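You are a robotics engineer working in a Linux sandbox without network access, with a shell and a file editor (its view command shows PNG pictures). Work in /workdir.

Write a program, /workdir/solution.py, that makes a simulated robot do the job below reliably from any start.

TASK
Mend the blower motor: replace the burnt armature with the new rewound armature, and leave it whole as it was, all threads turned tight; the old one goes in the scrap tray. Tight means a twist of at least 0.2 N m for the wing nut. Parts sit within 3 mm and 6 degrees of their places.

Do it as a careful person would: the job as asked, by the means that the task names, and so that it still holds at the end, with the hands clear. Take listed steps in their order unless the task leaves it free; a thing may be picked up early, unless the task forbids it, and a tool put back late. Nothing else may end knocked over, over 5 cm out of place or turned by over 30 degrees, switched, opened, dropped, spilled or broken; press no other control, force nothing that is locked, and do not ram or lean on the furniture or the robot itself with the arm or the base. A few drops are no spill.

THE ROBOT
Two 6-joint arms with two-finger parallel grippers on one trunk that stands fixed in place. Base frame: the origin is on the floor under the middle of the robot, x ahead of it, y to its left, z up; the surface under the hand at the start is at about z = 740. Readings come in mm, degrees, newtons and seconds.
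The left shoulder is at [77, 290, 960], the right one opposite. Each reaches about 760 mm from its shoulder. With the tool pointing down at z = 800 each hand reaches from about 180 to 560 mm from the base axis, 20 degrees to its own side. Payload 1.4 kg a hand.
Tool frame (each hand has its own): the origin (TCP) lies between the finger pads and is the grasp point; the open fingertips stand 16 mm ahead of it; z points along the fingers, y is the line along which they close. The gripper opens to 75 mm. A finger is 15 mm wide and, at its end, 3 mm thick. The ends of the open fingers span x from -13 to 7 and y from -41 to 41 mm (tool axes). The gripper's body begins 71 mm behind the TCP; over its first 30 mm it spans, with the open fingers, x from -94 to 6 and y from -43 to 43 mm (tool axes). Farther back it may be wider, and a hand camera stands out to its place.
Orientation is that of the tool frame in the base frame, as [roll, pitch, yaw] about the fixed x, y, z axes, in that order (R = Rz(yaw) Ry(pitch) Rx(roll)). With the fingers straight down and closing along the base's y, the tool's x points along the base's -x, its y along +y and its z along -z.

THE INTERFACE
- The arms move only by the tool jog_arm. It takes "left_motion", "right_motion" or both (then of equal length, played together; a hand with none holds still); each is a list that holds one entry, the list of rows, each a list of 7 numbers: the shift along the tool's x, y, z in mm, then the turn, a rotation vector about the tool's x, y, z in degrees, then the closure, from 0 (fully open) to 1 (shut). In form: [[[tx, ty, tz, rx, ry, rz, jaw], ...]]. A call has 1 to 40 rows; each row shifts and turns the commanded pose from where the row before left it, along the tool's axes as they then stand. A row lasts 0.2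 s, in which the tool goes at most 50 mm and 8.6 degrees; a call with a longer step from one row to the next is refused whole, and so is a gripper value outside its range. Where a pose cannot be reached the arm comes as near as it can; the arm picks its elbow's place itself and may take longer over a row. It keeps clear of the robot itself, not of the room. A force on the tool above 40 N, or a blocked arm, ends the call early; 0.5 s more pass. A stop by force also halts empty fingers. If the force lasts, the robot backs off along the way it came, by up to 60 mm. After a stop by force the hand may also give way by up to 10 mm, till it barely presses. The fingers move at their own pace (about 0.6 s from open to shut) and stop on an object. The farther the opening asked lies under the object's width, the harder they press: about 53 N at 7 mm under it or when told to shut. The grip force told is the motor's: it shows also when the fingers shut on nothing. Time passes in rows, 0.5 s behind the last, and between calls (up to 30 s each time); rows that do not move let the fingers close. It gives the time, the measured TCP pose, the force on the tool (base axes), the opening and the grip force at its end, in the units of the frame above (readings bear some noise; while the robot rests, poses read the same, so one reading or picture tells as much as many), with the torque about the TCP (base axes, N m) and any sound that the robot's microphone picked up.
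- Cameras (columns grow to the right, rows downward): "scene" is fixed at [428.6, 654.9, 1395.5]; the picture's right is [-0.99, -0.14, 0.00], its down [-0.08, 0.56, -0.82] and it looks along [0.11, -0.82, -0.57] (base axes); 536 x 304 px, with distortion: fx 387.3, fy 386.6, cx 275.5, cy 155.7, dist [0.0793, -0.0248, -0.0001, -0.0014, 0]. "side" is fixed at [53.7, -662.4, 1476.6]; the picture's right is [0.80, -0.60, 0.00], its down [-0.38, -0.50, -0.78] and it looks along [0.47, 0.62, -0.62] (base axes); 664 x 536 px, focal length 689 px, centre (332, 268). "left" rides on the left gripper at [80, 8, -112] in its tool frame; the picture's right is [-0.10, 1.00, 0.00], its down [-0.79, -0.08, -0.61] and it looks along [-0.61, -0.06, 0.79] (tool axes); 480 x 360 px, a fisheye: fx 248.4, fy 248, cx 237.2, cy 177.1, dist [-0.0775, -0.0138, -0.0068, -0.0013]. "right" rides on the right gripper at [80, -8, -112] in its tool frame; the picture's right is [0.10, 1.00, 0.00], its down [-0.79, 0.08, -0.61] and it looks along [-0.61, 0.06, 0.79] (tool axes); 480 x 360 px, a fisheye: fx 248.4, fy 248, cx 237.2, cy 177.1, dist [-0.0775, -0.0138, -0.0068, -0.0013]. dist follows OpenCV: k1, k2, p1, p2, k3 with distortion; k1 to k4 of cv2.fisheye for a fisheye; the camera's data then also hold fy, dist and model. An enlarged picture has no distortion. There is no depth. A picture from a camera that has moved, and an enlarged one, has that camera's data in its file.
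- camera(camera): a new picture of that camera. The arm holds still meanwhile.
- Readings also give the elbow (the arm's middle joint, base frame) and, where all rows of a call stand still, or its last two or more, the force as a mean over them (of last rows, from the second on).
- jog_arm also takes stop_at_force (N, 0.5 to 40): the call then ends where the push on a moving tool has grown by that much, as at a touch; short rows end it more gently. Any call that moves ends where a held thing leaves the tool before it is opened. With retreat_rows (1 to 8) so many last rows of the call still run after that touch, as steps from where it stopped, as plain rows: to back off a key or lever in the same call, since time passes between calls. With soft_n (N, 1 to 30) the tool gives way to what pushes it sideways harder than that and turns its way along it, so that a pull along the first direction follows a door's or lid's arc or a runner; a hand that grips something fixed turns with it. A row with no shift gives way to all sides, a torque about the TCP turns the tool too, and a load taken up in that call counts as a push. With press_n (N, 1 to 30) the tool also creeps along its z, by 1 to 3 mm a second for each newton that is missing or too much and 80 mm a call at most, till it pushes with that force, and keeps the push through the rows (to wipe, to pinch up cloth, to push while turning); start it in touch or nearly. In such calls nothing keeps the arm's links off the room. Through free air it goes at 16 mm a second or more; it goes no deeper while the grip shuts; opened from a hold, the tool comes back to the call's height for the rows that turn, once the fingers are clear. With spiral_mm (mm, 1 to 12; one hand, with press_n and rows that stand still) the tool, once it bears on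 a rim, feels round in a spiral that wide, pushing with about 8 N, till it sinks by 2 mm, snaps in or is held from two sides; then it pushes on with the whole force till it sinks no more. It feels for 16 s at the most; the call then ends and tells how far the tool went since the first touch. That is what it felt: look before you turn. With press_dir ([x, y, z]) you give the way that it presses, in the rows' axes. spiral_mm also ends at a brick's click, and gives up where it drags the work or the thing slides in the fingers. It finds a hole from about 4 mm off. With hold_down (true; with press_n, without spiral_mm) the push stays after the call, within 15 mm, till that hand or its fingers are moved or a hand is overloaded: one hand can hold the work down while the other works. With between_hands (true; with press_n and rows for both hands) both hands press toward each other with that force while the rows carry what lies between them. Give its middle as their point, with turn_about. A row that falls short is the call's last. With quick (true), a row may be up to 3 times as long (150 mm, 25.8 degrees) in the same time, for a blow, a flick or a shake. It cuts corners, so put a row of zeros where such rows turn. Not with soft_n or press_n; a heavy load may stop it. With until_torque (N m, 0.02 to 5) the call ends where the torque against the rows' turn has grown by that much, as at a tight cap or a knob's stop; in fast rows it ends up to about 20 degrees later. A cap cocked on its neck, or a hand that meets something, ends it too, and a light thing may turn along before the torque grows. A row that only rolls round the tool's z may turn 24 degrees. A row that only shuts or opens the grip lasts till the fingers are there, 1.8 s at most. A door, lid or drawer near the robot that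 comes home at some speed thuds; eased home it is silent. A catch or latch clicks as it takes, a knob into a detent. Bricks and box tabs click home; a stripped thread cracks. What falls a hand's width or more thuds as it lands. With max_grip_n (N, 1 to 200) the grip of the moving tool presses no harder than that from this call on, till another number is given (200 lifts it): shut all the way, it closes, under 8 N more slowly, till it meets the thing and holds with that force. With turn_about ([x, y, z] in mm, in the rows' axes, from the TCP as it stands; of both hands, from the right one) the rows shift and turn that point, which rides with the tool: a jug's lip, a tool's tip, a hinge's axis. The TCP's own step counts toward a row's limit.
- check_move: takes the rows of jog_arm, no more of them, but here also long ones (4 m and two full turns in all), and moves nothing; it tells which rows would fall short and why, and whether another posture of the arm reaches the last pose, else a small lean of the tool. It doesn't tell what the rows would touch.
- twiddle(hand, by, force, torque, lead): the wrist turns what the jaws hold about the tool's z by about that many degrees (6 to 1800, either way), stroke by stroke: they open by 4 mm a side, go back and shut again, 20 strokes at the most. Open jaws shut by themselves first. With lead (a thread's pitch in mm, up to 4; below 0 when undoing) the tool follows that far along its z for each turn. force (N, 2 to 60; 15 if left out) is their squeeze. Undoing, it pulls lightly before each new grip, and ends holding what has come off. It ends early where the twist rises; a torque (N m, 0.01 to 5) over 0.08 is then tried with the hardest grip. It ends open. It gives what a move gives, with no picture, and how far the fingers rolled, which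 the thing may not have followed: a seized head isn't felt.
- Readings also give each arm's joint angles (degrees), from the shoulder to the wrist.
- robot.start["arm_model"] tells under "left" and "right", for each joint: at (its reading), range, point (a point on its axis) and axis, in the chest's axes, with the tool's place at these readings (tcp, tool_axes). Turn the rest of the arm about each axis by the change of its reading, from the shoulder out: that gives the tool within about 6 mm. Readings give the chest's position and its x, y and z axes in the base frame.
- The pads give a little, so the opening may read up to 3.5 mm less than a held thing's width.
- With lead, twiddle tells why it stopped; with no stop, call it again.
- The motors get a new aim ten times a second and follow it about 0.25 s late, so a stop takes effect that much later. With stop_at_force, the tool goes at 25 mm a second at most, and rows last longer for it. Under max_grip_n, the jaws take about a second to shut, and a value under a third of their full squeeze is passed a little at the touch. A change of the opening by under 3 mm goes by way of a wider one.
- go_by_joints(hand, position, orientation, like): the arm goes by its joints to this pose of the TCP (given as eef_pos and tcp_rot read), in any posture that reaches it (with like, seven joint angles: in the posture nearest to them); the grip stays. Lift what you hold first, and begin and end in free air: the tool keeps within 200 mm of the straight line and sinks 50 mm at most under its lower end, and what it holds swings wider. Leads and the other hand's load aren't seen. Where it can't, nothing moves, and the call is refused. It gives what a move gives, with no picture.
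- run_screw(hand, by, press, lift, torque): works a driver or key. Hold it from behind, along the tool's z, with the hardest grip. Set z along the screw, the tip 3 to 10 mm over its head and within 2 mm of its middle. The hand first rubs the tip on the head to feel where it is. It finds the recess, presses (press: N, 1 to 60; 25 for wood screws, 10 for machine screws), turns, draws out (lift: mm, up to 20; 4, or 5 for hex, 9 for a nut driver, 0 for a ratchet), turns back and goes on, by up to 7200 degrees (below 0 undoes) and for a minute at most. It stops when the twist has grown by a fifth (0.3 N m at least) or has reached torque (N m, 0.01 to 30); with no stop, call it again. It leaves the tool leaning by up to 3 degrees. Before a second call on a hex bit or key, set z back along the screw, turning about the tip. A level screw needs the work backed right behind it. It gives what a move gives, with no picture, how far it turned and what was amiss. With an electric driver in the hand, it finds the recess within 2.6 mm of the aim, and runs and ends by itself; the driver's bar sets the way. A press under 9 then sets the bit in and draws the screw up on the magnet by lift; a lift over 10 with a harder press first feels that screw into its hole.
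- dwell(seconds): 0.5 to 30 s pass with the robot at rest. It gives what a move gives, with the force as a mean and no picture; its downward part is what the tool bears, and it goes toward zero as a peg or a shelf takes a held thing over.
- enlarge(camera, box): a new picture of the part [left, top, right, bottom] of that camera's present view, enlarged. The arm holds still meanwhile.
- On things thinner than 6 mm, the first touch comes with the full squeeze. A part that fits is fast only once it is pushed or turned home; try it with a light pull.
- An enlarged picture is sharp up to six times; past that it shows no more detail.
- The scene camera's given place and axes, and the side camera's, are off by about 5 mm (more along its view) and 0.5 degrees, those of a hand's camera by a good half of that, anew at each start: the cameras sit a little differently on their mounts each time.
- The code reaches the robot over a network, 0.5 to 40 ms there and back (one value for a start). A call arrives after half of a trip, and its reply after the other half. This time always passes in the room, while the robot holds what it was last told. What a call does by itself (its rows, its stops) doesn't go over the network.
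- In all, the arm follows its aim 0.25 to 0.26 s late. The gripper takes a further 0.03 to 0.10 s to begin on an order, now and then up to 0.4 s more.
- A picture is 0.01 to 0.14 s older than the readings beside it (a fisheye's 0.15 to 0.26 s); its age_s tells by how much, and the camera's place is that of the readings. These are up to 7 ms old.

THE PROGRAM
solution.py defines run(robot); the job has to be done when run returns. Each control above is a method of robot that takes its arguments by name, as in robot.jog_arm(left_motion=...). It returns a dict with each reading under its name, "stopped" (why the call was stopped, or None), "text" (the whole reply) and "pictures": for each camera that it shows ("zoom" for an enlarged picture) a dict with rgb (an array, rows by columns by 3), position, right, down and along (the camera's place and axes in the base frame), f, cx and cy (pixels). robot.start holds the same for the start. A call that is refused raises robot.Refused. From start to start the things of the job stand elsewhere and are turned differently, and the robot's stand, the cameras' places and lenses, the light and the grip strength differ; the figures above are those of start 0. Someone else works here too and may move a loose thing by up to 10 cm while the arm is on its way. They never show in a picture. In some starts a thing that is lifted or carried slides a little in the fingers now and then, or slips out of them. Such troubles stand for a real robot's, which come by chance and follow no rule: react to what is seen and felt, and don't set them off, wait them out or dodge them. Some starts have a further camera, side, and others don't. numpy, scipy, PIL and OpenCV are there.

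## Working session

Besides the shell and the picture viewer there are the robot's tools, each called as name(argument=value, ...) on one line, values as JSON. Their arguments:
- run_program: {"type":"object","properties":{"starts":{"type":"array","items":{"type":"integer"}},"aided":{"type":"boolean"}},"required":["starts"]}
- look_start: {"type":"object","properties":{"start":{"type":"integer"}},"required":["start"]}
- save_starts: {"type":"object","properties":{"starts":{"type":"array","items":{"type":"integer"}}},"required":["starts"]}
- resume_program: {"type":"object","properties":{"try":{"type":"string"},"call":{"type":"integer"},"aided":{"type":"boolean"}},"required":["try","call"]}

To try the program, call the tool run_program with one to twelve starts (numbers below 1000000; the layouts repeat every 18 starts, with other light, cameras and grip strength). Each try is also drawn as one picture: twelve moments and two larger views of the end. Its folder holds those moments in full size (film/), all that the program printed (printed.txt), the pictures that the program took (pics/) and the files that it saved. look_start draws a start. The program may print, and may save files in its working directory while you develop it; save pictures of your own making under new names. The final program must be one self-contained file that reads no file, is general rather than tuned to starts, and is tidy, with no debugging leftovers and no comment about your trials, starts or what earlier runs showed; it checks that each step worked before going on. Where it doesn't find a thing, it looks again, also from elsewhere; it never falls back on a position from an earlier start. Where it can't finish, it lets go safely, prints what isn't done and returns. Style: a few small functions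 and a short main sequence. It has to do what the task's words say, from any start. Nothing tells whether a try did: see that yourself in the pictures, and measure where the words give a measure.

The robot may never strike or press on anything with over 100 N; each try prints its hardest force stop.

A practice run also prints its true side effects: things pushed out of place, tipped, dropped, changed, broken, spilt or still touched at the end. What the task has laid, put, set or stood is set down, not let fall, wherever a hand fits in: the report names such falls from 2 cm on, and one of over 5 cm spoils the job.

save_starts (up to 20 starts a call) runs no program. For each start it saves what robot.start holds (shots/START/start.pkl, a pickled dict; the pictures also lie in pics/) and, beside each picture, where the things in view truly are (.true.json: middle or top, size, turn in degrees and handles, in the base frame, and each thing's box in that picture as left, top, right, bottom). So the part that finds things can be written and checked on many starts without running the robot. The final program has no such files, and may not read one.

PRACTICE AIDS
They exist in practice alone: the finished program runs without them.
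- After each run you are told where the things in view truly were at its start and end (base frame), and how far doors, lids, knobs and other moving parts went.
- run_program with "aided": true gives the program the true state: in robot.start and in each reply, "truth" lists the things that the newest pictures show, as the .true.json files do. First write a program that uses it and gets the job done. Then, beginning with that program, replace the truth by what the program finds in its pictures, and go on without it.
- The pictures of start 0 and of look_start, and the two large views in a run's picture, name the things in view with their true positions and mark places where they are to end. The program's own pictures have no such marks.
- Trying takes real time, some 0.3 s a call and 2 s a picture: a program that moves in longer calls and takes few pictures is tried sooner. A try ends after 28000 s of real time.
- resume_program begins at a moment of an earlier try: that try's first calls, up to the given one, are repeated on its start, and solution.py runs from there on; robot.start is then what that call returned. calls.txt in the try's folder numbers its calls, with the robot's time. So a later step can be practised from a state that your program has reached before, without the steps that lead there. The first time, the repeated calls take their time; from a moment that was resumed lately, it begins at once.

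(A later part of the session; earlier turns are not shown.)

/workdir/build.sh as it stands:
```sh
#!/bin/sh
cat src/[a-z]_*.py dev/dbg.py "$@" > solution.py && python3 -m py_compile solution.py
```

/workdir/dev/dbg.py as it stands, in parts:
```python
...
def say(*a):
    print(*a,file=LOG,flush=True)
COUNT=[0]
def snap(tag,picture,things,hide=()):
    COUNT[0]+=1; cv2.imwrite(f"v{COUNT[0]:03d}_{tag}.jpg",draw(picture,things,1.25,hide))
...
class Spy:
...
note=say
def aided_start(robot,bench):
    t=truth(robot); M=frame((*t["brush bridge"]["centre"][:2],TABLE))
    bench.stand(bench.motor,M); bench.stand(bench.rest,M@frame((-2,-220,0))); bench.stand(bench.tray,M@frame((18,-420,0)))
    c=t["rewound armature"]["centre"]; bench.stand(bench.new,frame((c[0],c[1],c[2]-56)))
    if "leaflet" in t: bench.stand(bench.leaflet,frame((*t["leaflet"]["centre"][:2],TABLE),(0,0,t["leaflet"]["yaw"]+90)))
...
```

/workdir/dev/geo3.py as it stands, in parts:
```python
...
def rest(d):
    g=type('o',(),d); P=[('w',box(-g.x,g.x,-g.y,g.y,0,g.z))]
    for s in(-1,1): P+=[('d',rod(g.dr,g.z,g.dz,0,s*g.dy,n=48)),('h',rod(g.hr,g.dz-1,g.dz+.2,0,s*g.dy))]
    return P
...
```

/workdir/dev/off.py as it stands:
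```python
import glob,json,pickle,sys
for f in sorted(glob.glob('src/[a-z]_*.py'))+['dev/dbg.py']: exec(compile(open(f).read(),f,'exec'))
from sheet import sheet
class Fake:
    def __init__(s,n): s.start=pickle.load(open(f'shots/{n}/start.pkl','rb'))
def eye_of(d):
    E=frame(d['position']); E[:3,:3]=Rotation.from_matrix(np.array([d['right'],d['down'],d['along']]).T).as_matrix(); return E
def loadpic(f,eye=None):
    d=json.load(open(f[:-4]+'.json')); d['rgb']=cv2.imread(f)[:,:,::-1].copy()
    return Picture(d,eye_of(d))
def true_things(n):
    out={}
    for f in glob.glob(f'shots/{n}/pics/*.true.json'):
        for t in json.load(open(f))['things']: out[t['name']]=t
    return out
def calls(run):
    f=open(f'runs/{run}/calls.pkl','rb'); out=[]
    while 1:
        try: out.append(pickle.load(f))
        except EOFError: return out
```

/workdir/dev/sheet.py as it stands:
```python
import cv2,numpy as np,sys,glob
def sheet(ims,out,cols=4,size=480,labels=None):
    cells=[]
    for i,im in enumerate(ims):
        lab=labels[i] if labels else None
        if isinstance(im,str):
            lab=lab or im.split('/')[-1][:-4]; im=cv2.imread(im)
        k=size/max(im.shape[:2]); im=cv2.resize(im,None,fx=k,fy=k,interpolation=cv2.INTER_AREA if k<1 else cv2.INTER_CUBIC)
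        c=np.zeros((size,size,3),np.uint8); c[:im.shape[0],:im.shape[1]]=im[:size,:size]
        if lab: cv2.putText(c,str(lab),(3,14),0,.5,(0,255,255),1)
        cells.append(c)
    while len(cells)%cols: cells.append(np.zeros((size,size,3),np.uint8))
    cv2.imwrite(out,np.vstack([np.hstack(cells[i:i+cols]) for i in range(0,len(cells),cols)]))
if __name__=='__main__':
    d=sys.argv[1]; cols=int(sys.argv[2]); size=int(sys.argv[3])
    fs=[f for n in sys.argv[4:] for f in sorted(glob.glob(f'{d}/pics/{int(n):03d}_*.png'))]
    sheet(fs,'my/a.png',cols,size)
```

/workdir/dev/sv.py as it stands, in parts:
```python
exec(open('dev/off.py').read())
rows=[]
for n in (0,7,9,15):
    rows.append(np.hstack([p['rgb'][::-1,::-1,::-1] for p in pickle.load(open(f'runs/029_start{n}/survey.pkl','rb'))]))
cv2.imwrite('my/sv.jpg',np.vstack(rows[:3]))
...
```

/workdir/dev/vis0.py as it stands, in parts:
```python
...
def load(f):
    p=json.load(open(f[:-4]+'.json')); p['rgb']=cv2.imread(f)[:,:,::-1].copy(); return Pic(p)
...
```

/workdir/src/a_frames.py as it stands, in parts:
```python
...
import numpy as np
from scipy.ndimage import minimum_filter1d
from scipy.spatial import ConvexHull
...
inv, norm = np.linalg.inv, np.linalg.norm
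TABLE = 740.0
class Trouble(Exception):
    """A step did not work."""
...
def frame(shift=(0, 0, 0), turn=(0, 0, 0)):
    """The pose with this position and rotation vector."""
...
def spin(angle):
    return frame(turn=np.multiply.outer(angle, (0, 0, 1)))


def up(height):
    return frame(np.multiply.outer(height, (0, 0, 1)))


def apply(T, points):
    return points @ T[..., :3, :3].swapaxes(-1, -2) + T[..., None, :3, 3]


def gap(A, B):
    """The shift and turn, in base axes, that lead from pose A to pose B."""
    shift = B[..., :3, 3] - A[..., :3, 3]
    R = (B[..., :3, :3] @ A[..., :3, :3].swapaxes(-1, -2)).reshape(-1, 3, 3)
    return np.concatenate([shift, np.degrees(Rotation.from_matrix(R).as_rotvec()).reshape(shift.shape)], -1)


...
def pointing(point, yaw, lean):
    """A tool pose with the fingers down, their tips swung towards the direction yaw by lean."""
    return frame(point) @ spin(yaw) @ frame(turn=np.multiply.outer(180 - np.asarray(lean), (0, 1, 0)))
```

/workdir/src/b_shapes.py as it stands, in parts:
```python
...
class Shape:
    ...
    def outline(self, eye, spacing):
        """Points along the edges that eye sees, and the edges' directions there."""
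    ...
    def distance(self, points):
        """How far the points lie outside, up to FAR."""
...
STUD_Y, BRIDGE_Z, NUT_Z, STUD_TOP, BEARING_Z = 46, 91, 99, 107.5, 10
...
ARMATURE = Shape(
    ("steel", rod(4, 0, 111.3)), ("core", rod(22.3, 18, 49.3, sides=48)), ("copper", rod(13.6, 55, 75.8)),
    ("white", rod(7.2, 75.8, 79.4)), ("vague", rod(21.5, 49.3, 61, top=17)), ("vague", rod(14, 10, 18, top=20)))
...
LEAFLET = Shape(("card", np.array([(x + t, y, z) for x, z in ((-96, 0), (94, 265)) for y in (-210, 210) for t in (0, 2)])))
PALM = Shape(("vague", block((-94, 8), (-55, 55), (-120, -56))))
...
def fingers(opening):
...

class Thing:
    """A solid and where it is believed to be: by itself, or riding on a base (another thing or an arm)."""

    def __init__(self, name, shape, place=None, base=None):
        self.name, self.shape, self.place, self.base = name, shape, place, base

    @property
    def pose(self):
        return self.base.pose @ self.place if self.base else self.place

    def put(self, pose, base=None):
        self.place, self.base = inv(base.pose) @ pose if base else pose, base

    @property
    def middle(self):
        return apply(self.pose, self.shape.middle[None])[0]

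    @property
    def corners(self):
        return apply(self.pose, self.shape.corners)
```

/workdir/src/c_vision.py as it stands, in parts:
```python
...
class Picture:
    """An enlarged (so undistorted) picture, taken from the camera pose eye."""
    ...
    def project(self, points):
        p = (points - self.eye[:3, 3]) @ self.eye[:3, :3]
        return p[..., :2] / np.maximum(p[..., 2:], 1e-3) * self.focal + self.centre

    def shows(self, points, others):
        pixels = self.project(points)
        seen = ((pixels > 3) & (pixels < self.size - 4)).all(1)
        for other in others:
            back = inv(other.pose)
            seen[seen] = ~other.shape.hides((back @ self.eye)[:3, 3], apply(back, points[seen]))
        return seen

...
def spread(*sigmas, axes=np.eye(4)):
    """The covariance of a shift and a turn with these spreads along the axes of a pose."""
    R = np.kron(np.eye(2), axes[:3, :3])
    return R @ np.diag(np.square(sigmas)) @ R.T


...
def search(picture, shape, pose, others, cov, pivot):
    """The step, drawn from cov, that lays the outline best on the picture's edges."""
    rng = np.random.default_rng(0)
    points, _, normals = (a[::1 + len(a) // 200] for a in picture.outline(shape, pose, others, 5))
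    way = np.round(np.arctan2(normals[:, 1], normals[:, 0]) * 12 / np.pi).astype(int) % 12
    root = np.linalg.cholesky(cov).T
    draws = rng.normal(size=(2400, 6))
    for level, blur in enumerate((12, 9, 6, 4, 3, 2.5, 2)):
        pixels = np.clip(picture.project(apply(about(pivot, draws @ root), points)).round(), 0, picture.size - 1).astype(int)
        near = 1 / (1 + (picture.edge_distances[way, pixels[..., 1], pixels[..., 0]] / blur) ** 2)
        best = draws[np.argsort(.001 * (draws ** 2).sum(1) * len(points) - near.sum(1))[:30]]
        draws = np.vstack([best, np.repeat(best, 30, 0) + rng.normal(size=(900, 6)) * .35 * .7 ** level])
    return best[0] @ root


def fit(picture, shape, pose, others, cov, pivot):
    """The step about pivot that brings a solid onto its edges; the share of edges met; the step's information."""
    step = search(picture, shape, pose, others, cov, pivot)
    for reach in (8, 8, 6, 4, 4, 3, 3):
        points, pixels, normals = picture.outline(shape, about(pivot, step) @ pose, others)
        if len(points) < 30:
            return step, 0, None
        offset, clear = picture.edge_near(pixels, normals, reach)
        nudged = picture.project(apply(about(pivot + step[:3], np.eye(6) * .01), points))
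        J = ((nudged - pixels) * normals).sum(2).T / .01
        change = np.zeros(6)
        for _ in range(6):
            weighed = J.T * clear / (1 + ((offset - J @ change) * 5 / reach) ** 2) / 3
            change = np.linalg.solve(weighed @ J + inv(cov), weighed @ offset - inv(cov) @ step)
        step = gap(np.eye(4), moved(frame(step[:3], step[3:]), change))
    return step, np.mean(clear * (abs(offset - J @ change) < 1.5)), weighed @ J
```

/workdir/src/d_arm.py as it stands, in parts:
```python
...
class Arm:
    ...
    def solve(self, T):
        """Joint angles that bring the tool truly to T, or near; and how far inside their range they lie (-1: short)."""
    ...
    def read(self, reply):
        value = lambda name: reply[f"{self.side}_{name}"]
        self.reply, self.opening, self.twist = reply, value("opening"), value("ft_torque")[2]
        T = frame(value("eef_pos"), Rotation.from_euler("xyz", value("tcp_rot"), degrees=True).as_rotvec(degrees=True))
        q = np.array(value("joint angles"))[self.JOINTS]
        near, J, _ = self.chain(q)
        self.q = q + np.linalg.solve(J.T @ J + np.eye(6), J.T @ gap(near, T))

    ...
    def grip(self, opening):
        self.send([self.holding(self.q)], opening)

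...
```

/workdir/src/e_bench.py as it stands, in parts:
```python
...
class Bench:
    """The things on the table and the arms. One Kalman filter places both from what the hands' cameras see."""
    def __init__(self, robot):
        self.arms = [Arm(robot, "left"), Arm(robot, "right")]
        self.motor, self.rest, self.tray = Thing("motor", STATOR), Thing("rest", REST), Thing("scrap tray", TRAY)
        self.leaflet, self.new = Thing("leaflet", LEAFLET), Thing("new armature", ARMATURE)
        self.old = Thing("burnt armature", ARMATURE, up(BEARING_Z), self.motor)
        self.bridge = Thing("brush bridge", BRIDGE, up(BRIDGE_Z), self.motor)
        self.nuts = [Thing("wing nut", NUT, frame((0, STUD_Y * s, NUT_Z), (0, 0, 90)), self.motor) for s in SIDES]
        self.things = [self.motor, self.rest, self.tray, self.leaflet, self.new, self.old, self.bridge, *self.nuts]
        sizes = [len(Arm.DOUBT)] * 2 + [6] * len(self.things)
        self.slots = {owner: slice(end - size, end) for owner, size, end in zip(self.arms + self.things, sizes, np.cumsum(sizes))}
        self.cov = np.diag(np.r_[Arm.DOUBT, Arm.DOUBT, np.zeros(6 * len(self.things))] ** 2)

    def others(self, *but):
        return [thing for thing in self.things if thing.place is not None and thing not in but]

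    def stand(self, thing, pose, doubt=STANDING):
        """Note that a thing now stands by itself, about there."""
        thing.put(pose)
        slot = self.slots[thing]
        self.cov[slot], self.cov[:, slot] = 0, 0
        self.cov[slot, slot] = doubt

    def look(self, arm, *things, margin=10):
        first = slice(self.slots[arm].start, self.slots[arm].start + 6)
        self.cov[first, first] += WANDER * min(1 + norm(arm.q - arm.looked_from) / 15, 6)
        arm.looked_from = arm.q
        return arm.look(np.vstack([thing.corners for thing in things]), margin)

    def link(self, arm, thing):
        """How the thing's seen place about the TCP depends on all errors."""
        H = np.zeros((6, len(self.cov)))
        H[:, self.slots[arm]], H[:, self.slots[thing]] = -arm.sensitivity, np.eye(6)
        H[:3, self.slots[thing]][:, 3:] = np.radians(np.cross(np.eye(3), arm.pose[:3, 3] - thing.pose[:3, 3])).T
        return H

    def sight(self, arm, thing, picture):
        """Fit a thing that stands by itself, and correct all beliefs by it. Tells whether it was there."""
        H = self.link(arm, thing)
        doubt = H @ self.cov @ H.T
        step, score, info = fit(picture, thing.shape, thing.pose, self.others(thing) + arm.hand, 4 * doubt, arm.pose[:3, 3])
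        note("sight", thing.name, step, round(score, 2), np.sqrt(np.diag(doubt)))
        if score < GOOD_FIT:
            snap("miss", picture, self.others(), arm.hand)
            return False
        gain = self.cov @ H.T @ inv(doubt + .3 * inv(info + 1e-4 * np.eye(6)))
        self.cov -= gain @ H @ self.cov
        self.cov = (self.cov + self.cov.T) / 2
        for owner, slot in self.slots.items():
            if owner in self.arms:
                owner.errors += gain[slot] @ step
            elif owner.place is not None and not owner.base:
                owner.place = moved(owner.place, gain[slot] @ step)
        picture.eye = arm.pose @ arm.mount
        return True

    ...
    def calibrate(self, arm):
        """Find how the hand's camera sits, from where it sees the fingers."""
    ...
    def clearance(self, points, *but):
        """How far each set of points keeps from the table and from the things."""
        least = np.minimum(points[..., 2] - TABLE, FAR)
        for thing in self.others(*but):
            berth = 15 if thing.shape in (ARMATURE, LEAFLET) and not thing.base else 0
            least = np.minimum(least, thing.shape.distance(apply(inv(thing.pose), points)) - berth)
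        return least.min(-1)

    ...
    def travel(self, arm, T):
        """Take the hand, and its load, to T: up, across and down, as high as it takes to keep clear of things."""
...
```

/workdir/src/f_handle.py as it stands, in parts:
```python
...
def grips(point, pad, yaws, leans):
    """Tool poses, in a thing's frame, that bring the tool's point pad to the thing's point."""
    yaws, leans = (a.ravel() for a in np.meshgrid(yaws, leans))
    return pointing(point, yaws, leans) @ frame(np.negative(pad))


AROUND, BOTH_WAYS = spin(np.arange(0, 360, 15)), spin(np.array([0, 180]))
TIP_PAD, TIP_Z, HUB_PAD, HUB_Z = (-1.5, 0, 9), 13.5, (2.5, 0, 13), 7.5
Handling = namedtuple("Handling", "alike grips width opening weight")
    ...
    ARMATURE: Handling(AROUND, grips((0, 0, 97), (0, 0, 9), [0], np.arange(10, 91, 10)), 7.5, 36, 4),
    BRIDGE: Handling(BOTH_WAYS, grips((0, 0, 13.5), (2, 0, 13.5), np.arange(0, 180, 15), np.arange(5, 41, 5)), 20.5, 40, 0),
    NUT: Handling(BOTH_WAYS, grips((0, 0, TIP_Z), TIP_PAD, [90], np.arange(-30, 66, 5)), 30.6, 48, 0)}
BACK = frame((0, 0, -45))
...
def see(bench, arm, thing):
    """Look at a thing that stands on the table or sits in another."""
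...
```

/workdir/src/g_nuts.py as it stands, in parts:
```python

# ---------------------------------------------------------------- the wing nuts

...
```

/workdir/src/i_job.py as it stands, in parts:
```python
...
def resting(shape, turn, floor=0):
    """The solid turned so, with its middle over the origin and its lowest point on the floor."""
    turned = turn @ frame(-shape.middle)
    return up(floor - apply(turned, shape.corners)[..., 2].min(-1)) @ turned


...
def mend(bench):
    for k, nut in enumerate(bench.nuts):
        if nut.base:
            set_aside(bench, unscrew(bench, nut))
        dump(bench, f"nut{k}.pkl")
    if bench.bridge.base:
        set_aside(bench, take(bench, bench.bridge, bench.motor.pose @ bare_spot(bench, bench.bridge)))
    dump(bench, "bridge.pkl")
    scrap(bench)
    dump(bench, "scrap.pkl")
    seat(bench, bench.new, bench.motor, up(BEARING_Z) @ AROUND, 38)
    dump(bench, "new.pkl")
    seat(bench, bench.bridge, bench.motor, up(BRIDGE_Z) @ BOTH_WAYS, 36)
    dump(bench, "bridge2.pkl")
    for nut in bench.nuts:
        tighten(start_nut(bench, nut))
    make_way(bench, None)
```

View /workdir/my/sv.jpg

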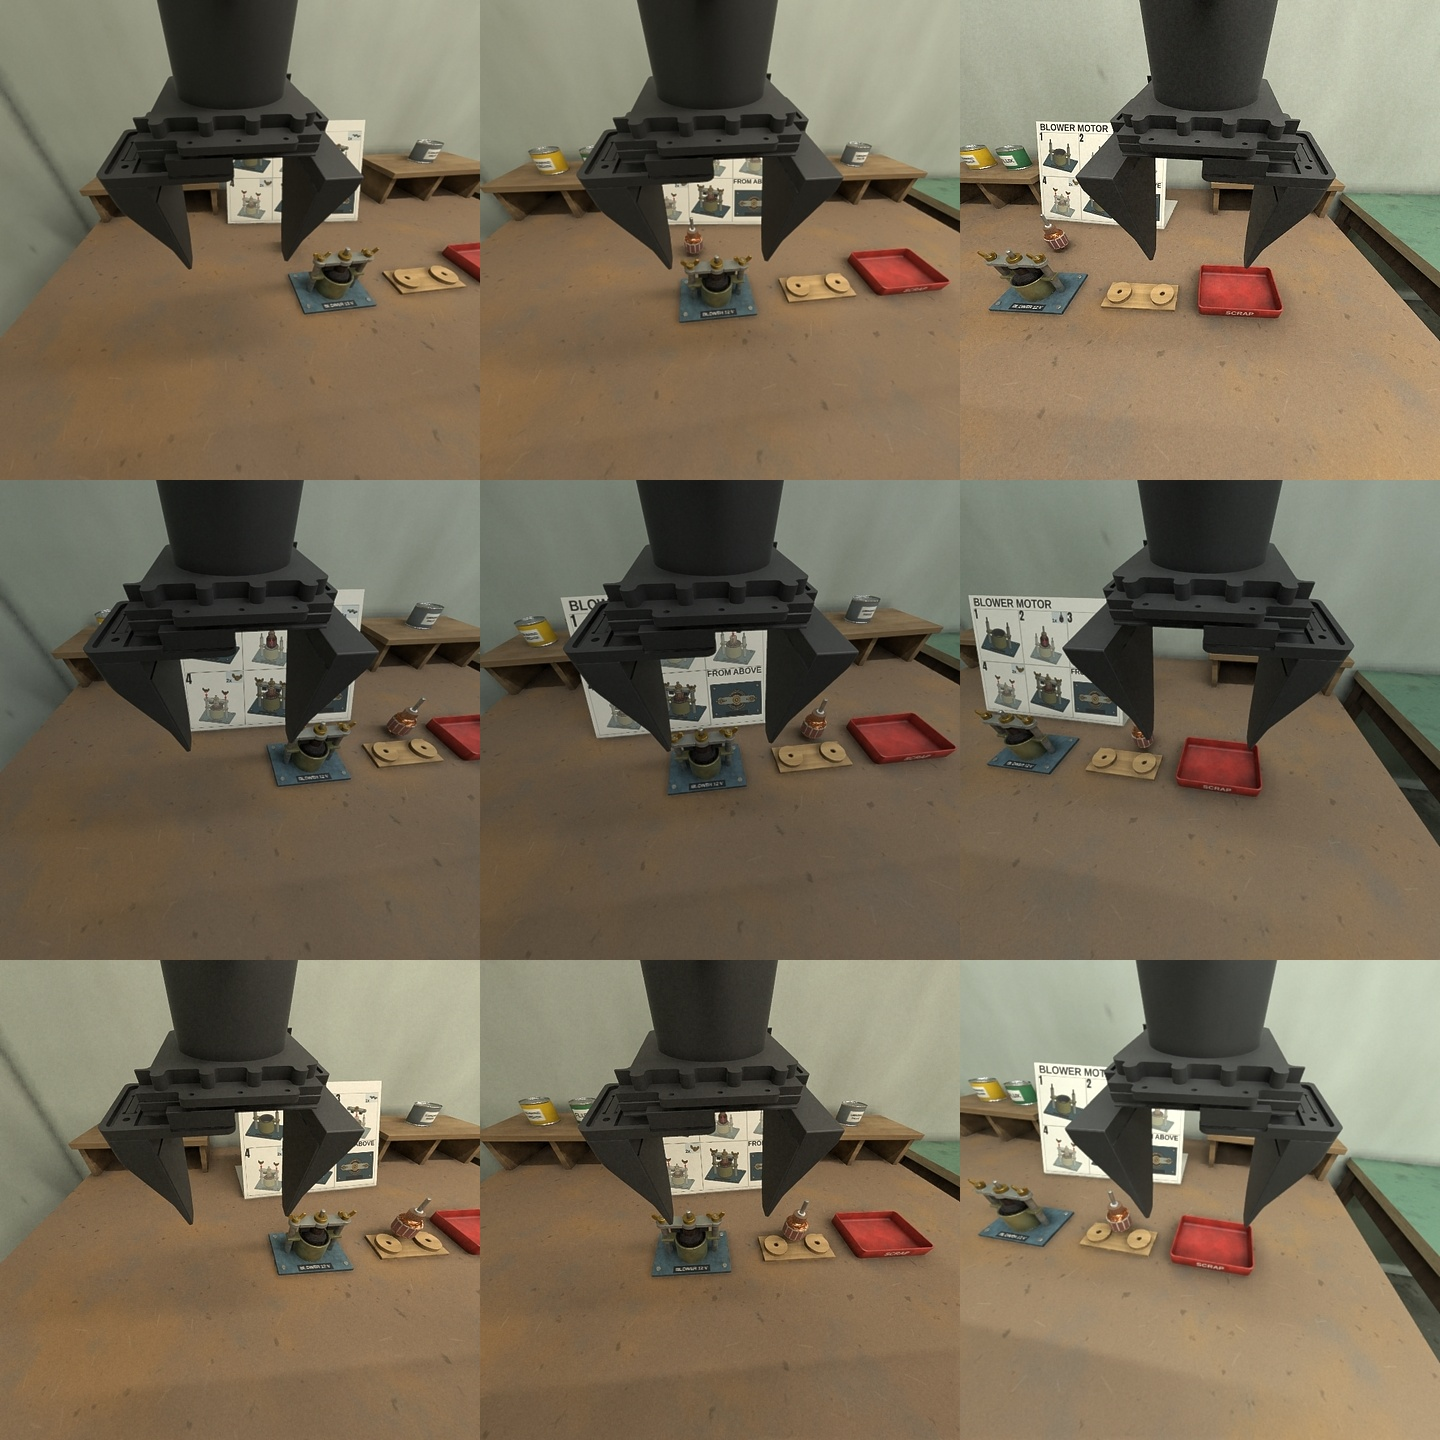

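View /workdir/start0/pics/000_scene.png

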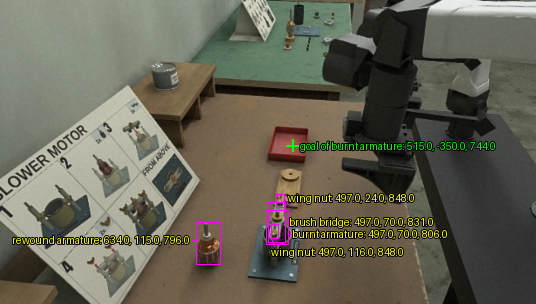

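```bash
cd /workdir; export PYTHONPATH=$PYTHONPATH:dev; cp -r src src_v2; cat > dev/h1.py <<'E'
exec(open('dev/off.py').read())
from scipy.ndimage import gaussian_filter, maximum_filter
CELL=4
GRID=np.mgrid[200:701:CELL,-520:521:CELL].transpose(1,2,0)
OPP=np.array([[1/3,1/3,1/3],[1,-1,0],[.5,.5,-1]]).T
LOOKS={"motor":((-.3,-.35,-.5),7,40),"tray":((-.4,.9,.4),10,45),"rest":((.35,0,.15),13,30),"new":((-.1,.3,.4),55,14)}
W=np.array([.4,1,.8])
def maps(pic,hand,tint,height,size):
    pts=np.dstack([GRID,np.full(GRID.shape[:2],TABLE+height)])
    seen=pic.shows(pts.reshape(-1,3),hand).reshape(GRID.shape[:2])
    rgb=cv2.remap(pic.smooth,pic.project(pts).astype(np.float32),None,cv2.INTER_LINEAR)
    col=2*np.log(rgb+.1)@OPP; col-=np.median(col[seen],0)
    like=seen*np.exp(-3*(norm((col-tint)*W,axis=2)/norm(tint*W))**2)
    sc=gaussian_filter(like,size/CELL)-gaussian_filter(like,2*size/CELL)
    pk=(sc==maximum_filter(sc,15))&(sc>.01)
    o=np.argsort(-sc[pk])[:3]
    return rgb**2-8,like,GRID[pk][o],sc[pk][o]
rows=[]
for n in (0,1,7,8,9,15):
    t=true_things(n); m=np.array(t["brush bridge"]["centre"][:2])
    tr={"motor":m,"tray":m+(18,-420),"rest":m+(-2,-220),"new":np.array(t["rewound armature"]["centre"][:2])}
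    for k,p in enumerate(pickle.load(open(f'runs/029_start{n}/survey.pkl','rb'))):
        pic=Picture(p,p['eye']); tool=p['eye']@inv(p['mount']); hand=[Thing("f",fingers(75),tool),Thing("p",PALM,tool)]
        row=[]; t0=time.time(); s=f"{n} {k} "
        for name,(tint,h,size) in LOOKS.items():
            rgb,like,xy,sc=maps(pic,hand,np.array(tint),h,size)
            if not row: row.append(np.uint8(rgb[::-1,::-1,::-1].clip(0,255)))
            row.append(cv2.applyColorMap(np.uint8(like[::-1,::-1]*255),cv2.COLORMAP_JET))
            s+=f"| {name} "+" ".join(f"{(a-tr[name]).astype(int).tolist()}{b:.2f}" for a,b in zip(xy[:2],sc))
        print(s.replace(", ",","))
        if k==1 or k==2 and n in(0,7,9): rows.append(np.hstack(row))
print(time.time()-t0)
cv2.imwrite('my/h1.jpg',np.vstack(rows))
E
python3 dev/h1.py
```

```text
0 0 | motor [-29,54]0.20 [203,-130]0.02| tray [17,86]0.16 [-179,766]0.02| rest [-19,42]0.24 [129,-70]0.05| new [-186,-207]0.06 [-190,-131]0.06
0 1 | motor [-29,-18]0.18 [-25,54]0.17| tray [-3,26]0.30 [185,478]0.03| rest [-11,38]0.26 [41,-294]0.09| new [-22,13]0.24 [-190,-159]0.05
0 2 | motor [-41,-58]0.23 [203,118]0.04| tray [-7,-2]0.34 [89,478]0.02| rest [-23,-18]0.19 [-195,-370]0.08| new [-58,-35]0.22 [-142,73]0.07
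1 0 | motor [-19,52]0.18 [-19,-20]0.17| tray [31,8]0.29 [-117,516]0.02| rest [11,32]0.24 [83,-328]0.08| new [-11,0]0.16 [57,-204]0.07
1 1 | motor [-19,-32]0.20 [-295,-348]0.04| tray [27,4]0.31 [-121,532]0.03| rest [7,24]0.25 [79,-340]0.07| new [-19,-4]0.18 [53,-468]0.05
1 2 | motor [-7,-60]0.25 [153,-380]0.06| tray [3,-12]0.36 [135,560]0.02| rest [3,-28]0.21 [-233,-364]0.10| new [49,-324]0.06 [153,-16]0.05
7 0 | motor [3,44]0.19 [203,-152]0.18| tray [41,40]0.24 [-159,768]0.02| rest [13,24]0.25 [205,-108]0.09| new [12,4]0.26 [8,148]0.06
7 1 | motor [203,-116]0.20 [-5,-48]0.18| tray [37,-56]0.30 [-147,668]0.02| rest [17,4]0.24 [97,-420]0.11| new [16,-16]0.29 [8,180]0.06
7 2 | motor [3,-68]0.22 [203,-12]0.14| tray [1,-16]0.35 [33,540]0.01| rest [1,-36]0.15 [-187,-384]0.07| new [-12,-12]0.12 [4,364]0.08
8 0 | motor [-17,-42]0.18 [-17,34]0.16| tray [-3,-14]0.31 [69,670]0.01| rest [-7,14]0.24 [185,-462]0.09| new [-71,211]0.06 [-75,87]0.05
8 1 | motor [-5,-50]0.21 [-197,-226]0.02| tray [1,-18]0.32 [185,258]0.02| rest [1,-10]0.17 [205,-482]0.09| new [-3,-13]0.21 [-67,123]0.05
8 2 | motor [-17,-86]0.24 [203,-34]0.09| tray [-7,-10]0.35 [101,282]0.02| rest [-15,-38]0.17 [-203,-378]0.06| new [-31,-37]0.22 [-179,-97]0.06
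9 0 | motor [-33,52]0.19 [203,-188]0.09| tray [-15,80]0.21 [-171,784]0.02| rest [-47,52]0.14 [-43,-8]0.12| new [-29,25]0.21 [-89,121]0.05
9 1 | motor [-25,-24]0.19 [-21,48]0.17| tray [-19,24]0.32 [-163,652]0.01| rest [-23,-20]0.14 [13,-304]0.09| new [-17,17]0.21 [-101,-131]0.06
9 2 | motor [19,-36]0.26 [119,188]0.03| tray [1,0]0.35 [185,688]0.02| rest [5,-44]0.13 [-195,-348]0.08| new [11,1]0.23 [75,393]0.09
15 0 | motor [-3,30]0.19 [253,-550]0.02| tray [71,2]0.19 [-161,414]0.02| rest [19,-6]0.25 [191,-206]0.05| new [11,-3]0.09 [231,-371]0.06
15 1 | motor [-19,-54]0.20 [253,-162]0.03| tray [31,-74]0.28 [-145,430]0.01| rest [3,-10]0.21 [183,-146]0.08| new [11,-27]0.06 [211,-63]0.05
15 2 | motor [-19,-74]0.25 [253,-118]0.19| tray [-13,-10]0.34 [235,634]0.02| rest [-21,-34]0.16 [163,-470]0.08| new [123,-243]0.05 [131,-323]0.04
0.23589277267456055
```

View /workdir/my/h1.jpg

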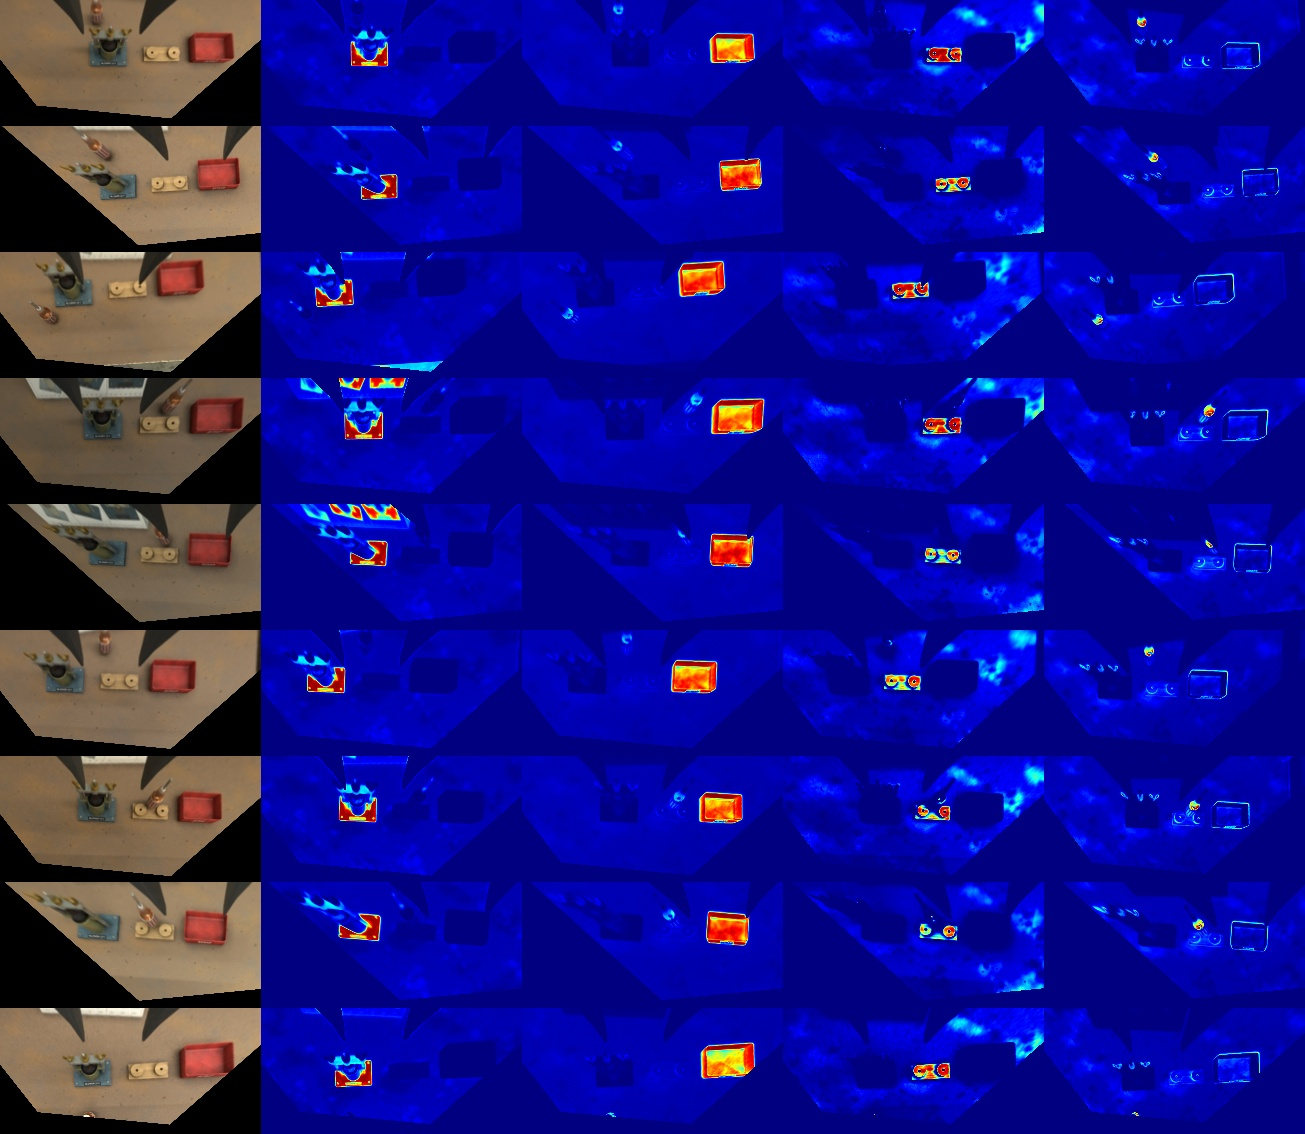

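```bash
cd /workdir; export PYTHONPATH=$PYTHONPATH:dev
git init -q . 2>/dev/null; printf 'runs\nshots\npics\nmy\n__pycache__\nstart0\n' > .gitignore; git add -A >/dev/null 2>&1; git commit -qm "aided pipeline" 2>&1 | tail -1
mv src/g_nuts.py src/h_nuts.py; mv src/f_handle.py src/g_handle.py
python3 - <<'E'
import re
def sub(f,a,b,n=1):
    s=open(f).read(); assert a in s,(f,a); open(f,'w').write(s.replace(a,b) if n==0 else s.replace(a,b,n))
sub('src/a_frames.py','from scipy.ndimage import minimum_filter1d','from scipy.ndimage import gaussian_filter, maximum_filter, minimum_filter1d')
f='src/b_shapes.py'
s=open(f).read(); s=re.sub(r'LEAFLET = .*\n','',s); open(f,'w').write(s)
sub(f,'''class Thing:
    """A solid and where it is believed to be: by itself, or riding on a base (another thing or an arm)."""

    def __init__(self, name, shape, place=None, base=None):
        self.name, self.shape, self.place, self.base = name, shape, place, base
''','''NOWHERE = up(-1e4)


class Thing:
    """A solid and where it is believed to be: by itself, or riding on a base (another thing or an arm)."""

    def __init__(self, name, shape, place=NOWHERE, base=None):
        self.name, self.shape, self.place, self.base = name, shape, place, base

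    @property
    def lost(self):
        return self.pose[2, 3] < 0
''')
f='src/c_vision.py'
sub(f,'''    """The step, drawn from cov, that lays the outline best on the picture's edges."""
    rng = np.random.default_rng(0)
    points, _, normals = (a[::1 + len(a) // 200] for a in picture.outline(shape, pose, others, 5))
''','''    """The step, drawn from cov, that lays the outline best on the picture's edges; and how well."""
    rng = np.random.default_rng(0)
    points, _, normals = (a[::1 + len(a) // 200] for a in picture.outline(shape, pose, others, 5))
''')
sub(f,'''        best = draws[np.argsort(.001 * (draws ** 2).sum(1) * len(points) - near.sum(1))[:30]]
''','''        scores = near.sum(1) / (len(points) + 5) - .001 * (draws ** 2).sum(1)
        best = draws[np.argsort(-scores)[:30]]
''')
sub(f,'return best[0] @ root','return best[0] @ root, scores.max()')
sub(f,'step = search(picture, shape, pose, others, cov, pivot)\n','step = search(picture, shape, pose, others, cov, pivot)[0]\n')
f='src/e_bench.py'
sub(f,'''        self.leaflet, self.new = Thing("leaflet", LEAFLET), Thing("new armature", ARMATURE)
        self.old = Thing("burnt armature", ARMATURE, up(BEARING_Z), self.motor)
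''','''        self.new, self.old = Thing("new armature", ARMATURE), Thing("burnt armature", ARMATURE, up(BEARING_Z), self.motor)
''')
sub(f,'[self.motor, self.rest, self.tray, self.leaflet, self.new','[self.motor, self.tray, self.rest, self.new')
sub(f,'if thing.place is not None and thing not in but]','if not thing.lost and thing not in but]')
sub(f,'''    def sight(self, arm, thing, picture):
        """Fit a thing that stands by itself, and correct all beliefs by it. Tells whether it was there."""
        H = self.link(arm, thing)
        doubt = H @ self.cov @ H.T
        step, score, info = fit(picture, thing.shape, thing.pose, self.others(thing) + arm.hand, 4 * doubt, arm.pose[:3, 3])
''','''    def sight(self, arm, thing, picture, scope=None):
        """Fit a thing that stands by itself, and correct all beliefs by it. Tells whether it was there."""
        H = self.link(arm, thing)
        doubt, own = H @ self.cov @ H.T, H[:, self.slots[thing]]
        scope = 4 * doubt if scope is None else own @ scope @ own.T
        step, score, info = fit(picture, thing.shape, thing.pose, self.others(thing) + arm.hand, scope, arm.pose[:3, 3])
''')
sub(f,'elif owner.place is not None and not owner.base:','elif not owner.base:')
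sub(f,'thing.shape in (ARMATURE, LEAFLET) and','thing.shape is ARMATURE and')
f='src/g_handle.py'
sub(f,'''AROUND, BOTH_WAYS = spin(np.arange(0, 360, 15)), spin(np.array([0, 180]))
''','')
sub(f,'Handling(BOTH_WAYS, grips((0, 0, 13.5), (2, 0, 13.5), np.arange(0, 180, 15)','Handling(AROUND[:1], grips((0, 0, 13.5), (2, 0, 13.5), np.arange(0, 360, 15)')
sub(f,'NUT: Handling(BOTH_WAYS,','NUT: Handling(AROUND[::12],')
E
cat > src/f_search.py <<'E'


# ---------------------------------------------------------------- searching the table

def resting(shape, turn, floor=0):
    """The solid turned so, with its middle over the origin and its lowest point on the floor."""
    turned = turn @ frame(-shape.middle)
    return up(floor - apply(turned, shape.corners)[..., 2].min(-1)) @ turned


AROUND = spin(np.arange(0, 360, 15))
LYING = AROUND @ frame(turn=(90, 0, 0))
CELL = 4
CELLS = np.mgrid[200:701:CELL, -520:521:CELL].transpose(1, 2, 0)
# A patch that gives a thing away: its colour against the table's (brightness, red over green and yellow over blue,
# as log ratios), its height in the thing and its size; and the ways in which the thing may rest.
Looks = namedtuple("Looks", "tint height size turns")
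LOOKS = {
    "motor": Looks((-.3, -.35, -.5), 7, 55, AROUND),
    "scrap tray": Looks((-.4, .9, .4), 10, 45, AROUND[:12]),
    "rest": Looks((.35, 0, .15), 13, 35, AROUND[:12]),
    "new armature": Looks((-.1, .3, .4), 58, 14, np.r_[AROUND[:1], LYING]),
    "burnt armature": Looks((-1.1, -.1, -.2), 45, 18, np.r_[AROUND[:1], LYING]),
    "brush bridge": Looks((-.2, 0, .6), 14, 9, AROUND[:12]),
    "wing nut": Looks((-.2, 0, .6), 8, 9, AROUND[:12])}
LOOKOUTS = [(380, 90, 10), (380, 280, 10), (290, 180, 5), (440, 180, 20)]
HUNCH = spread(14, 14, 14, 4, 4, 6)


def lookout(arm, x, y, lean):
    return pointing((x, y * arm.outward, 990), 0, lean)


def make_way(bench, arm):
    """Park the other arm. An arm that is new to the work first learns its errors from what it can see."""
    for other in bench.arms:
        home = pointing((270, 300 * other.outward, 1020), 0, 10)
        if other is not arm and norm(gap(other.pose, home)) > 30:
            bench.travel(other, home)
    if arm and not arm.knows_mount:
        bench.travel(arm, lookout(arm, *LOOKOUTS[0]))
        arm.grip(75)
        bench.calibrate(arm)
        for thing in bench.others():
            if not thing.base:
                bench.sight(arm, thing, bench.look(arm, thing, margin=30))


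def hunches(bench, arm, thing):
    """The lines of sight along which the hand's camera sees the thing's colour, the likeliest first."""
    looks = LOOKS[thing.name]
    points = np.insert(CELLS, 2, TABLE + looks.height, axis=2)
    picture = arm.look(points.reshape(-1, 3))
    seen = picture.shows(points.reshape(-1, 3), bench.others(thing) + arm.hand).reshape(CELLS.shape[:2])
    colour = 2 * np.log(cv2.remap(picture.smooth, picture.project(points).astype(np.float32), None, cv2.INTER_LINEAR) + .1)
    colour = (colour - np.median(colour[seen], 0)) @ np.transpose([[1 / 3, 1 / 3, 1 / 3], [1, -1, 0], [.5, .5, -1]])
    weights = np.array([.4, 1, .8])
    like = seen * np.exp(-3 * (norm((colour - looks.tint) * weights, axis=2) / norm(looks.tint * weights)) ** 2)
    score = gaussian_filter(like, looks.size / CELL) - gaussian_filter(like, 2 * looks.size / CELL)
    peaks = (score == maximum_filter(score, 15)) & (score > max(.04, score.max() / 2))
    note("hunches", thing.name, points[peaks][:, :2].tolist(), score[peaks])
    keep("wide", picture, thing.name)
    return points[peaks][np.argsort(-score[peaks])[:3]] - picture.eye[:3, 3]


def spot(bench, arm, thing):
    """Look for a thing by its colour and confirm it by its outline. Tells whether it was found."""
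    looks, eye = LOOKS[thing.name], (arm.pose @ arm.mount)[:3, 3]
    for ray in hunches(bench, arm, thing):
        poses = resting(thing.shape, looks.turns, TABLE)
        patch = (poses @ up(looks.height))[:, :3, 3]
        poses = frame(eye + ray * (patch[:, 2:] - eye[2]) / ray[2] - patch) @ poses
        picture = bench.look(arm, *(Thing("", thing.shape, pose) for pose in poses))
        scores = []
        for pose in poses:
            thing.put(pose)
            scores.append(search(picture, thing.shape, pose, bench.others(thing) + arm.hand, HUNCH, pose[:3, 3])[1])
        note("  turns", np.array(scores))
        pose = poses[np.argmax(scores)]
        raised = any(other.shape.distance((inv(other.pose) @ pose)[None, :3, 3]) < 15 for other in bench.others(thing) if not other.base)
        bench.stand(thing, pose, spread(50, 50, 8 if raised else .3, .1, .1, 20))
        found = bench.sight(arm, thing, picture, HUNCH) and bench.sight(arm, thing, bench.look(arm, thing))
        snap("spot", picture, bench.others(), arm.hand)
        if found:
            note("found", thing.name, gap(np.eye(4), thing.pose))
            return True
    thing.put(NOWHERE)
    return False


def find(bench, thing, near):
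    """Search the table for a thing from one lookout after another, beginning near a point."""
    thing.put(NOWHERE)
    posts = [(arm, lookout(arm, *post)) for post in LOOKOUTS for arm in bench.arms]
    for arm, pose in sorted(posts, key=lambda post: norm(post[1][:2, 3] + (100, 0) - near[:2])):
        make_way(bench, arm)
        if norm(gap(arm.pose, pose)) > 30:
            bench.travel(arm, pose)
        if spot(bench, arm, thing):
            return
    raise Trouble(f"cannot find the {thing.name}")
E
python3 - <<'E'
import re
f='/workdir/src/i_job.py'; s=open(f).read()
s=re.sub(r'def resting.*?\n\n\n','',s,flags=re.S,count=1)
s=re.sub(r'def make_way.*?\n\n\n','',s,flags=re.S,count=1)
s=s.replace('up(BRIDGE_Z) @ BOTH_WAYS','up(BRIDGE_Z)[None]')
open(f,'w').write(s)
E
cat >> dev/dbg.py <<'E'
def keep(tag,picture,name=""):
    COUNT[0]+=1; cv2.imwrite(f"v{COUNT[0]:03d}_{tag}_{name.replace(' ','_')}.jpg",picture.rgb[::-1,::-1,::-1])
E
sed -i '/"leaflet" in t/d' dev/dbg.py
cat > dev/x15.py <<'E'

def run(robot):
    robot=Spy(robot); bench=Bench(robot); L,R=bench.arms
    for thing in bench.things[:4]:
        t0=time.process_time(); find(bench,thing,np.array([480,90])); say("cpu",time.process_time()-t0)
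    make_way(bench,R)
    for t in bench.things[:4]: print(t.name,gap(np.eye(4),t.pose))
E
cat > dev/t2.py <<'E'
exec(open('dev/off.py').read())
b=Bench(Fake(0))
for arm in b.arms:
    for p in LOOKOUTS+[(300,180,0),(300,180,10),(280,280,0),(460,180,25),(440,180,30)]:
        print(arm.side,p,*arm.solve(lookout(arm,*p)))
E
python3 dev/t2.py; ./build.sh dev/x15.py
```

```text
bash: line 136: git: command not found
left (380, 90, 10) [32.13 25.74 69.63 76.13 95.3  31.71] 11.865123957592317
left (380, 280, 10) [ 3.45 11.07 89.23 69.72 90.6   3.37] 18.283016376951664
left (290, 180, 5) [24.83  1.75 99.88 73.84 92.1  24.72] 14.163967567582702
left (440, 180, 20) [18.24 19.6  79.03 62.3  96.14 17.18] 25.69827304773346
left (300, 180, 0) [22.91  7.94 93.82 78.25 90.   22.89] 9.753006350744272
left (300, 180, 10) [ 25.25  -0.46 101.83  69.57  94.25  24.89] 18.433756842244534
left (280, 280, 0) [  4.35  -1.55 103.86  77.69  90.     4.33] 10.30586071895192
left (460, 180, 25) [18.   19.29 80.42 56.37 97.5  16.39] 31.630895195144063
left (440, 180, 30) [19.72 10.58 92.83 48.07 99.7  17.22] 39.93313628889385
right (380, 90, 10) [32.11 25.69 69.7  76.12 95.3  31.73] 11.883966712731862
right (380, 280, 10) [ 3.41 11.01 89.3  69.7  90.6   3.38] 18.29509688747818
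right (290, 180, 5) [24.82  1.7  99.92 73.84 92.1  24.75] 14.163005626554039
right (440, 180, 20) [18.21 19.54 79.11 62.28 96.14 17.2 ] 25.717403904544547
right (300, 180, 0) [22.89  7.89 93.87 78.24 90.   22.91] 9.757760260857637
right (300, 180, 10) [ 25.23  -0.51 101.87  69.57  94.25  24.92] 18.430474459131077
right (280, 280, 0) [  4.32  -1.61 103.91  77.7   90.     4.34] 10.301479103595511
right (460, 180, 25) [17.97 19.23 80.5  56.35 97.5  16.4 ] 31.6503336543215
right (440, 180, 30) [19.7  10.53 92.89 48.06 99.71 17.24] 39.94296797299394
```

run_program(starts=[7])

```text
start 7: the program ran to its end; ended at 38 s after 29 calls; force stops 0; side effects: none; picture: runs/030_start7/film.png
truly, at the start (base frame, mm): rewound armature middle [552.0, -124.0, 796.0], turned 157.0 degrees; brush bridge middle [497.0, 120.0, 831.0], turned -90.0 degrees; wing nut middle [497.0, 166.0, 848.0], turned -90.0 degrees; wing nut middle [497.0, 74.0, 848.0], turned -90.0 degrees; burnt armature middle [497.0, 120.0, 806.0], turned -90.0 degrees; scrap top [515.0, -300.0, 744.0], turned -90.0 degrees; scrap tray middle [515.0, -300.0, 755.0], turned -90.0 degrees
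truly, at the end (base frame, mm): rewound armature middle [552.0, -124.0, 796.0], turned 157.0 degrees; brush bridge middle [497.0, 120.0, 831.0], turned -90.0 degrees; wing nut middle [497.0, 166.0, 848.0], turned -90.0 degrees; wing nut middle [497.0, 74.0, 848.0], turned -90.0 degrees; burnt armature middle [497.0, 120.0, 806.0], turned -90.0 degrees; scrap top [515.0, -300.0, 744.0], turned -90.0 degrees; scrap tray middle [515.0, -300.0, 755.0], turned -90.0 degrees; leaflet middle [702.0, 169.0, 873.0], turned -90.0 degrees
motor [485.75 138.17 740.55  -0.1   -0.01   6.53]
scrap tray [ 530.9  -287.15  739.79   -0.15   -0.01    6.71]
rest [510.54 -85.52 740.53  -0.1    0.11   6.4 ]
new armature [ 574.18 -104.05  739.14    0.02   -0.19   -6.2 ]
```

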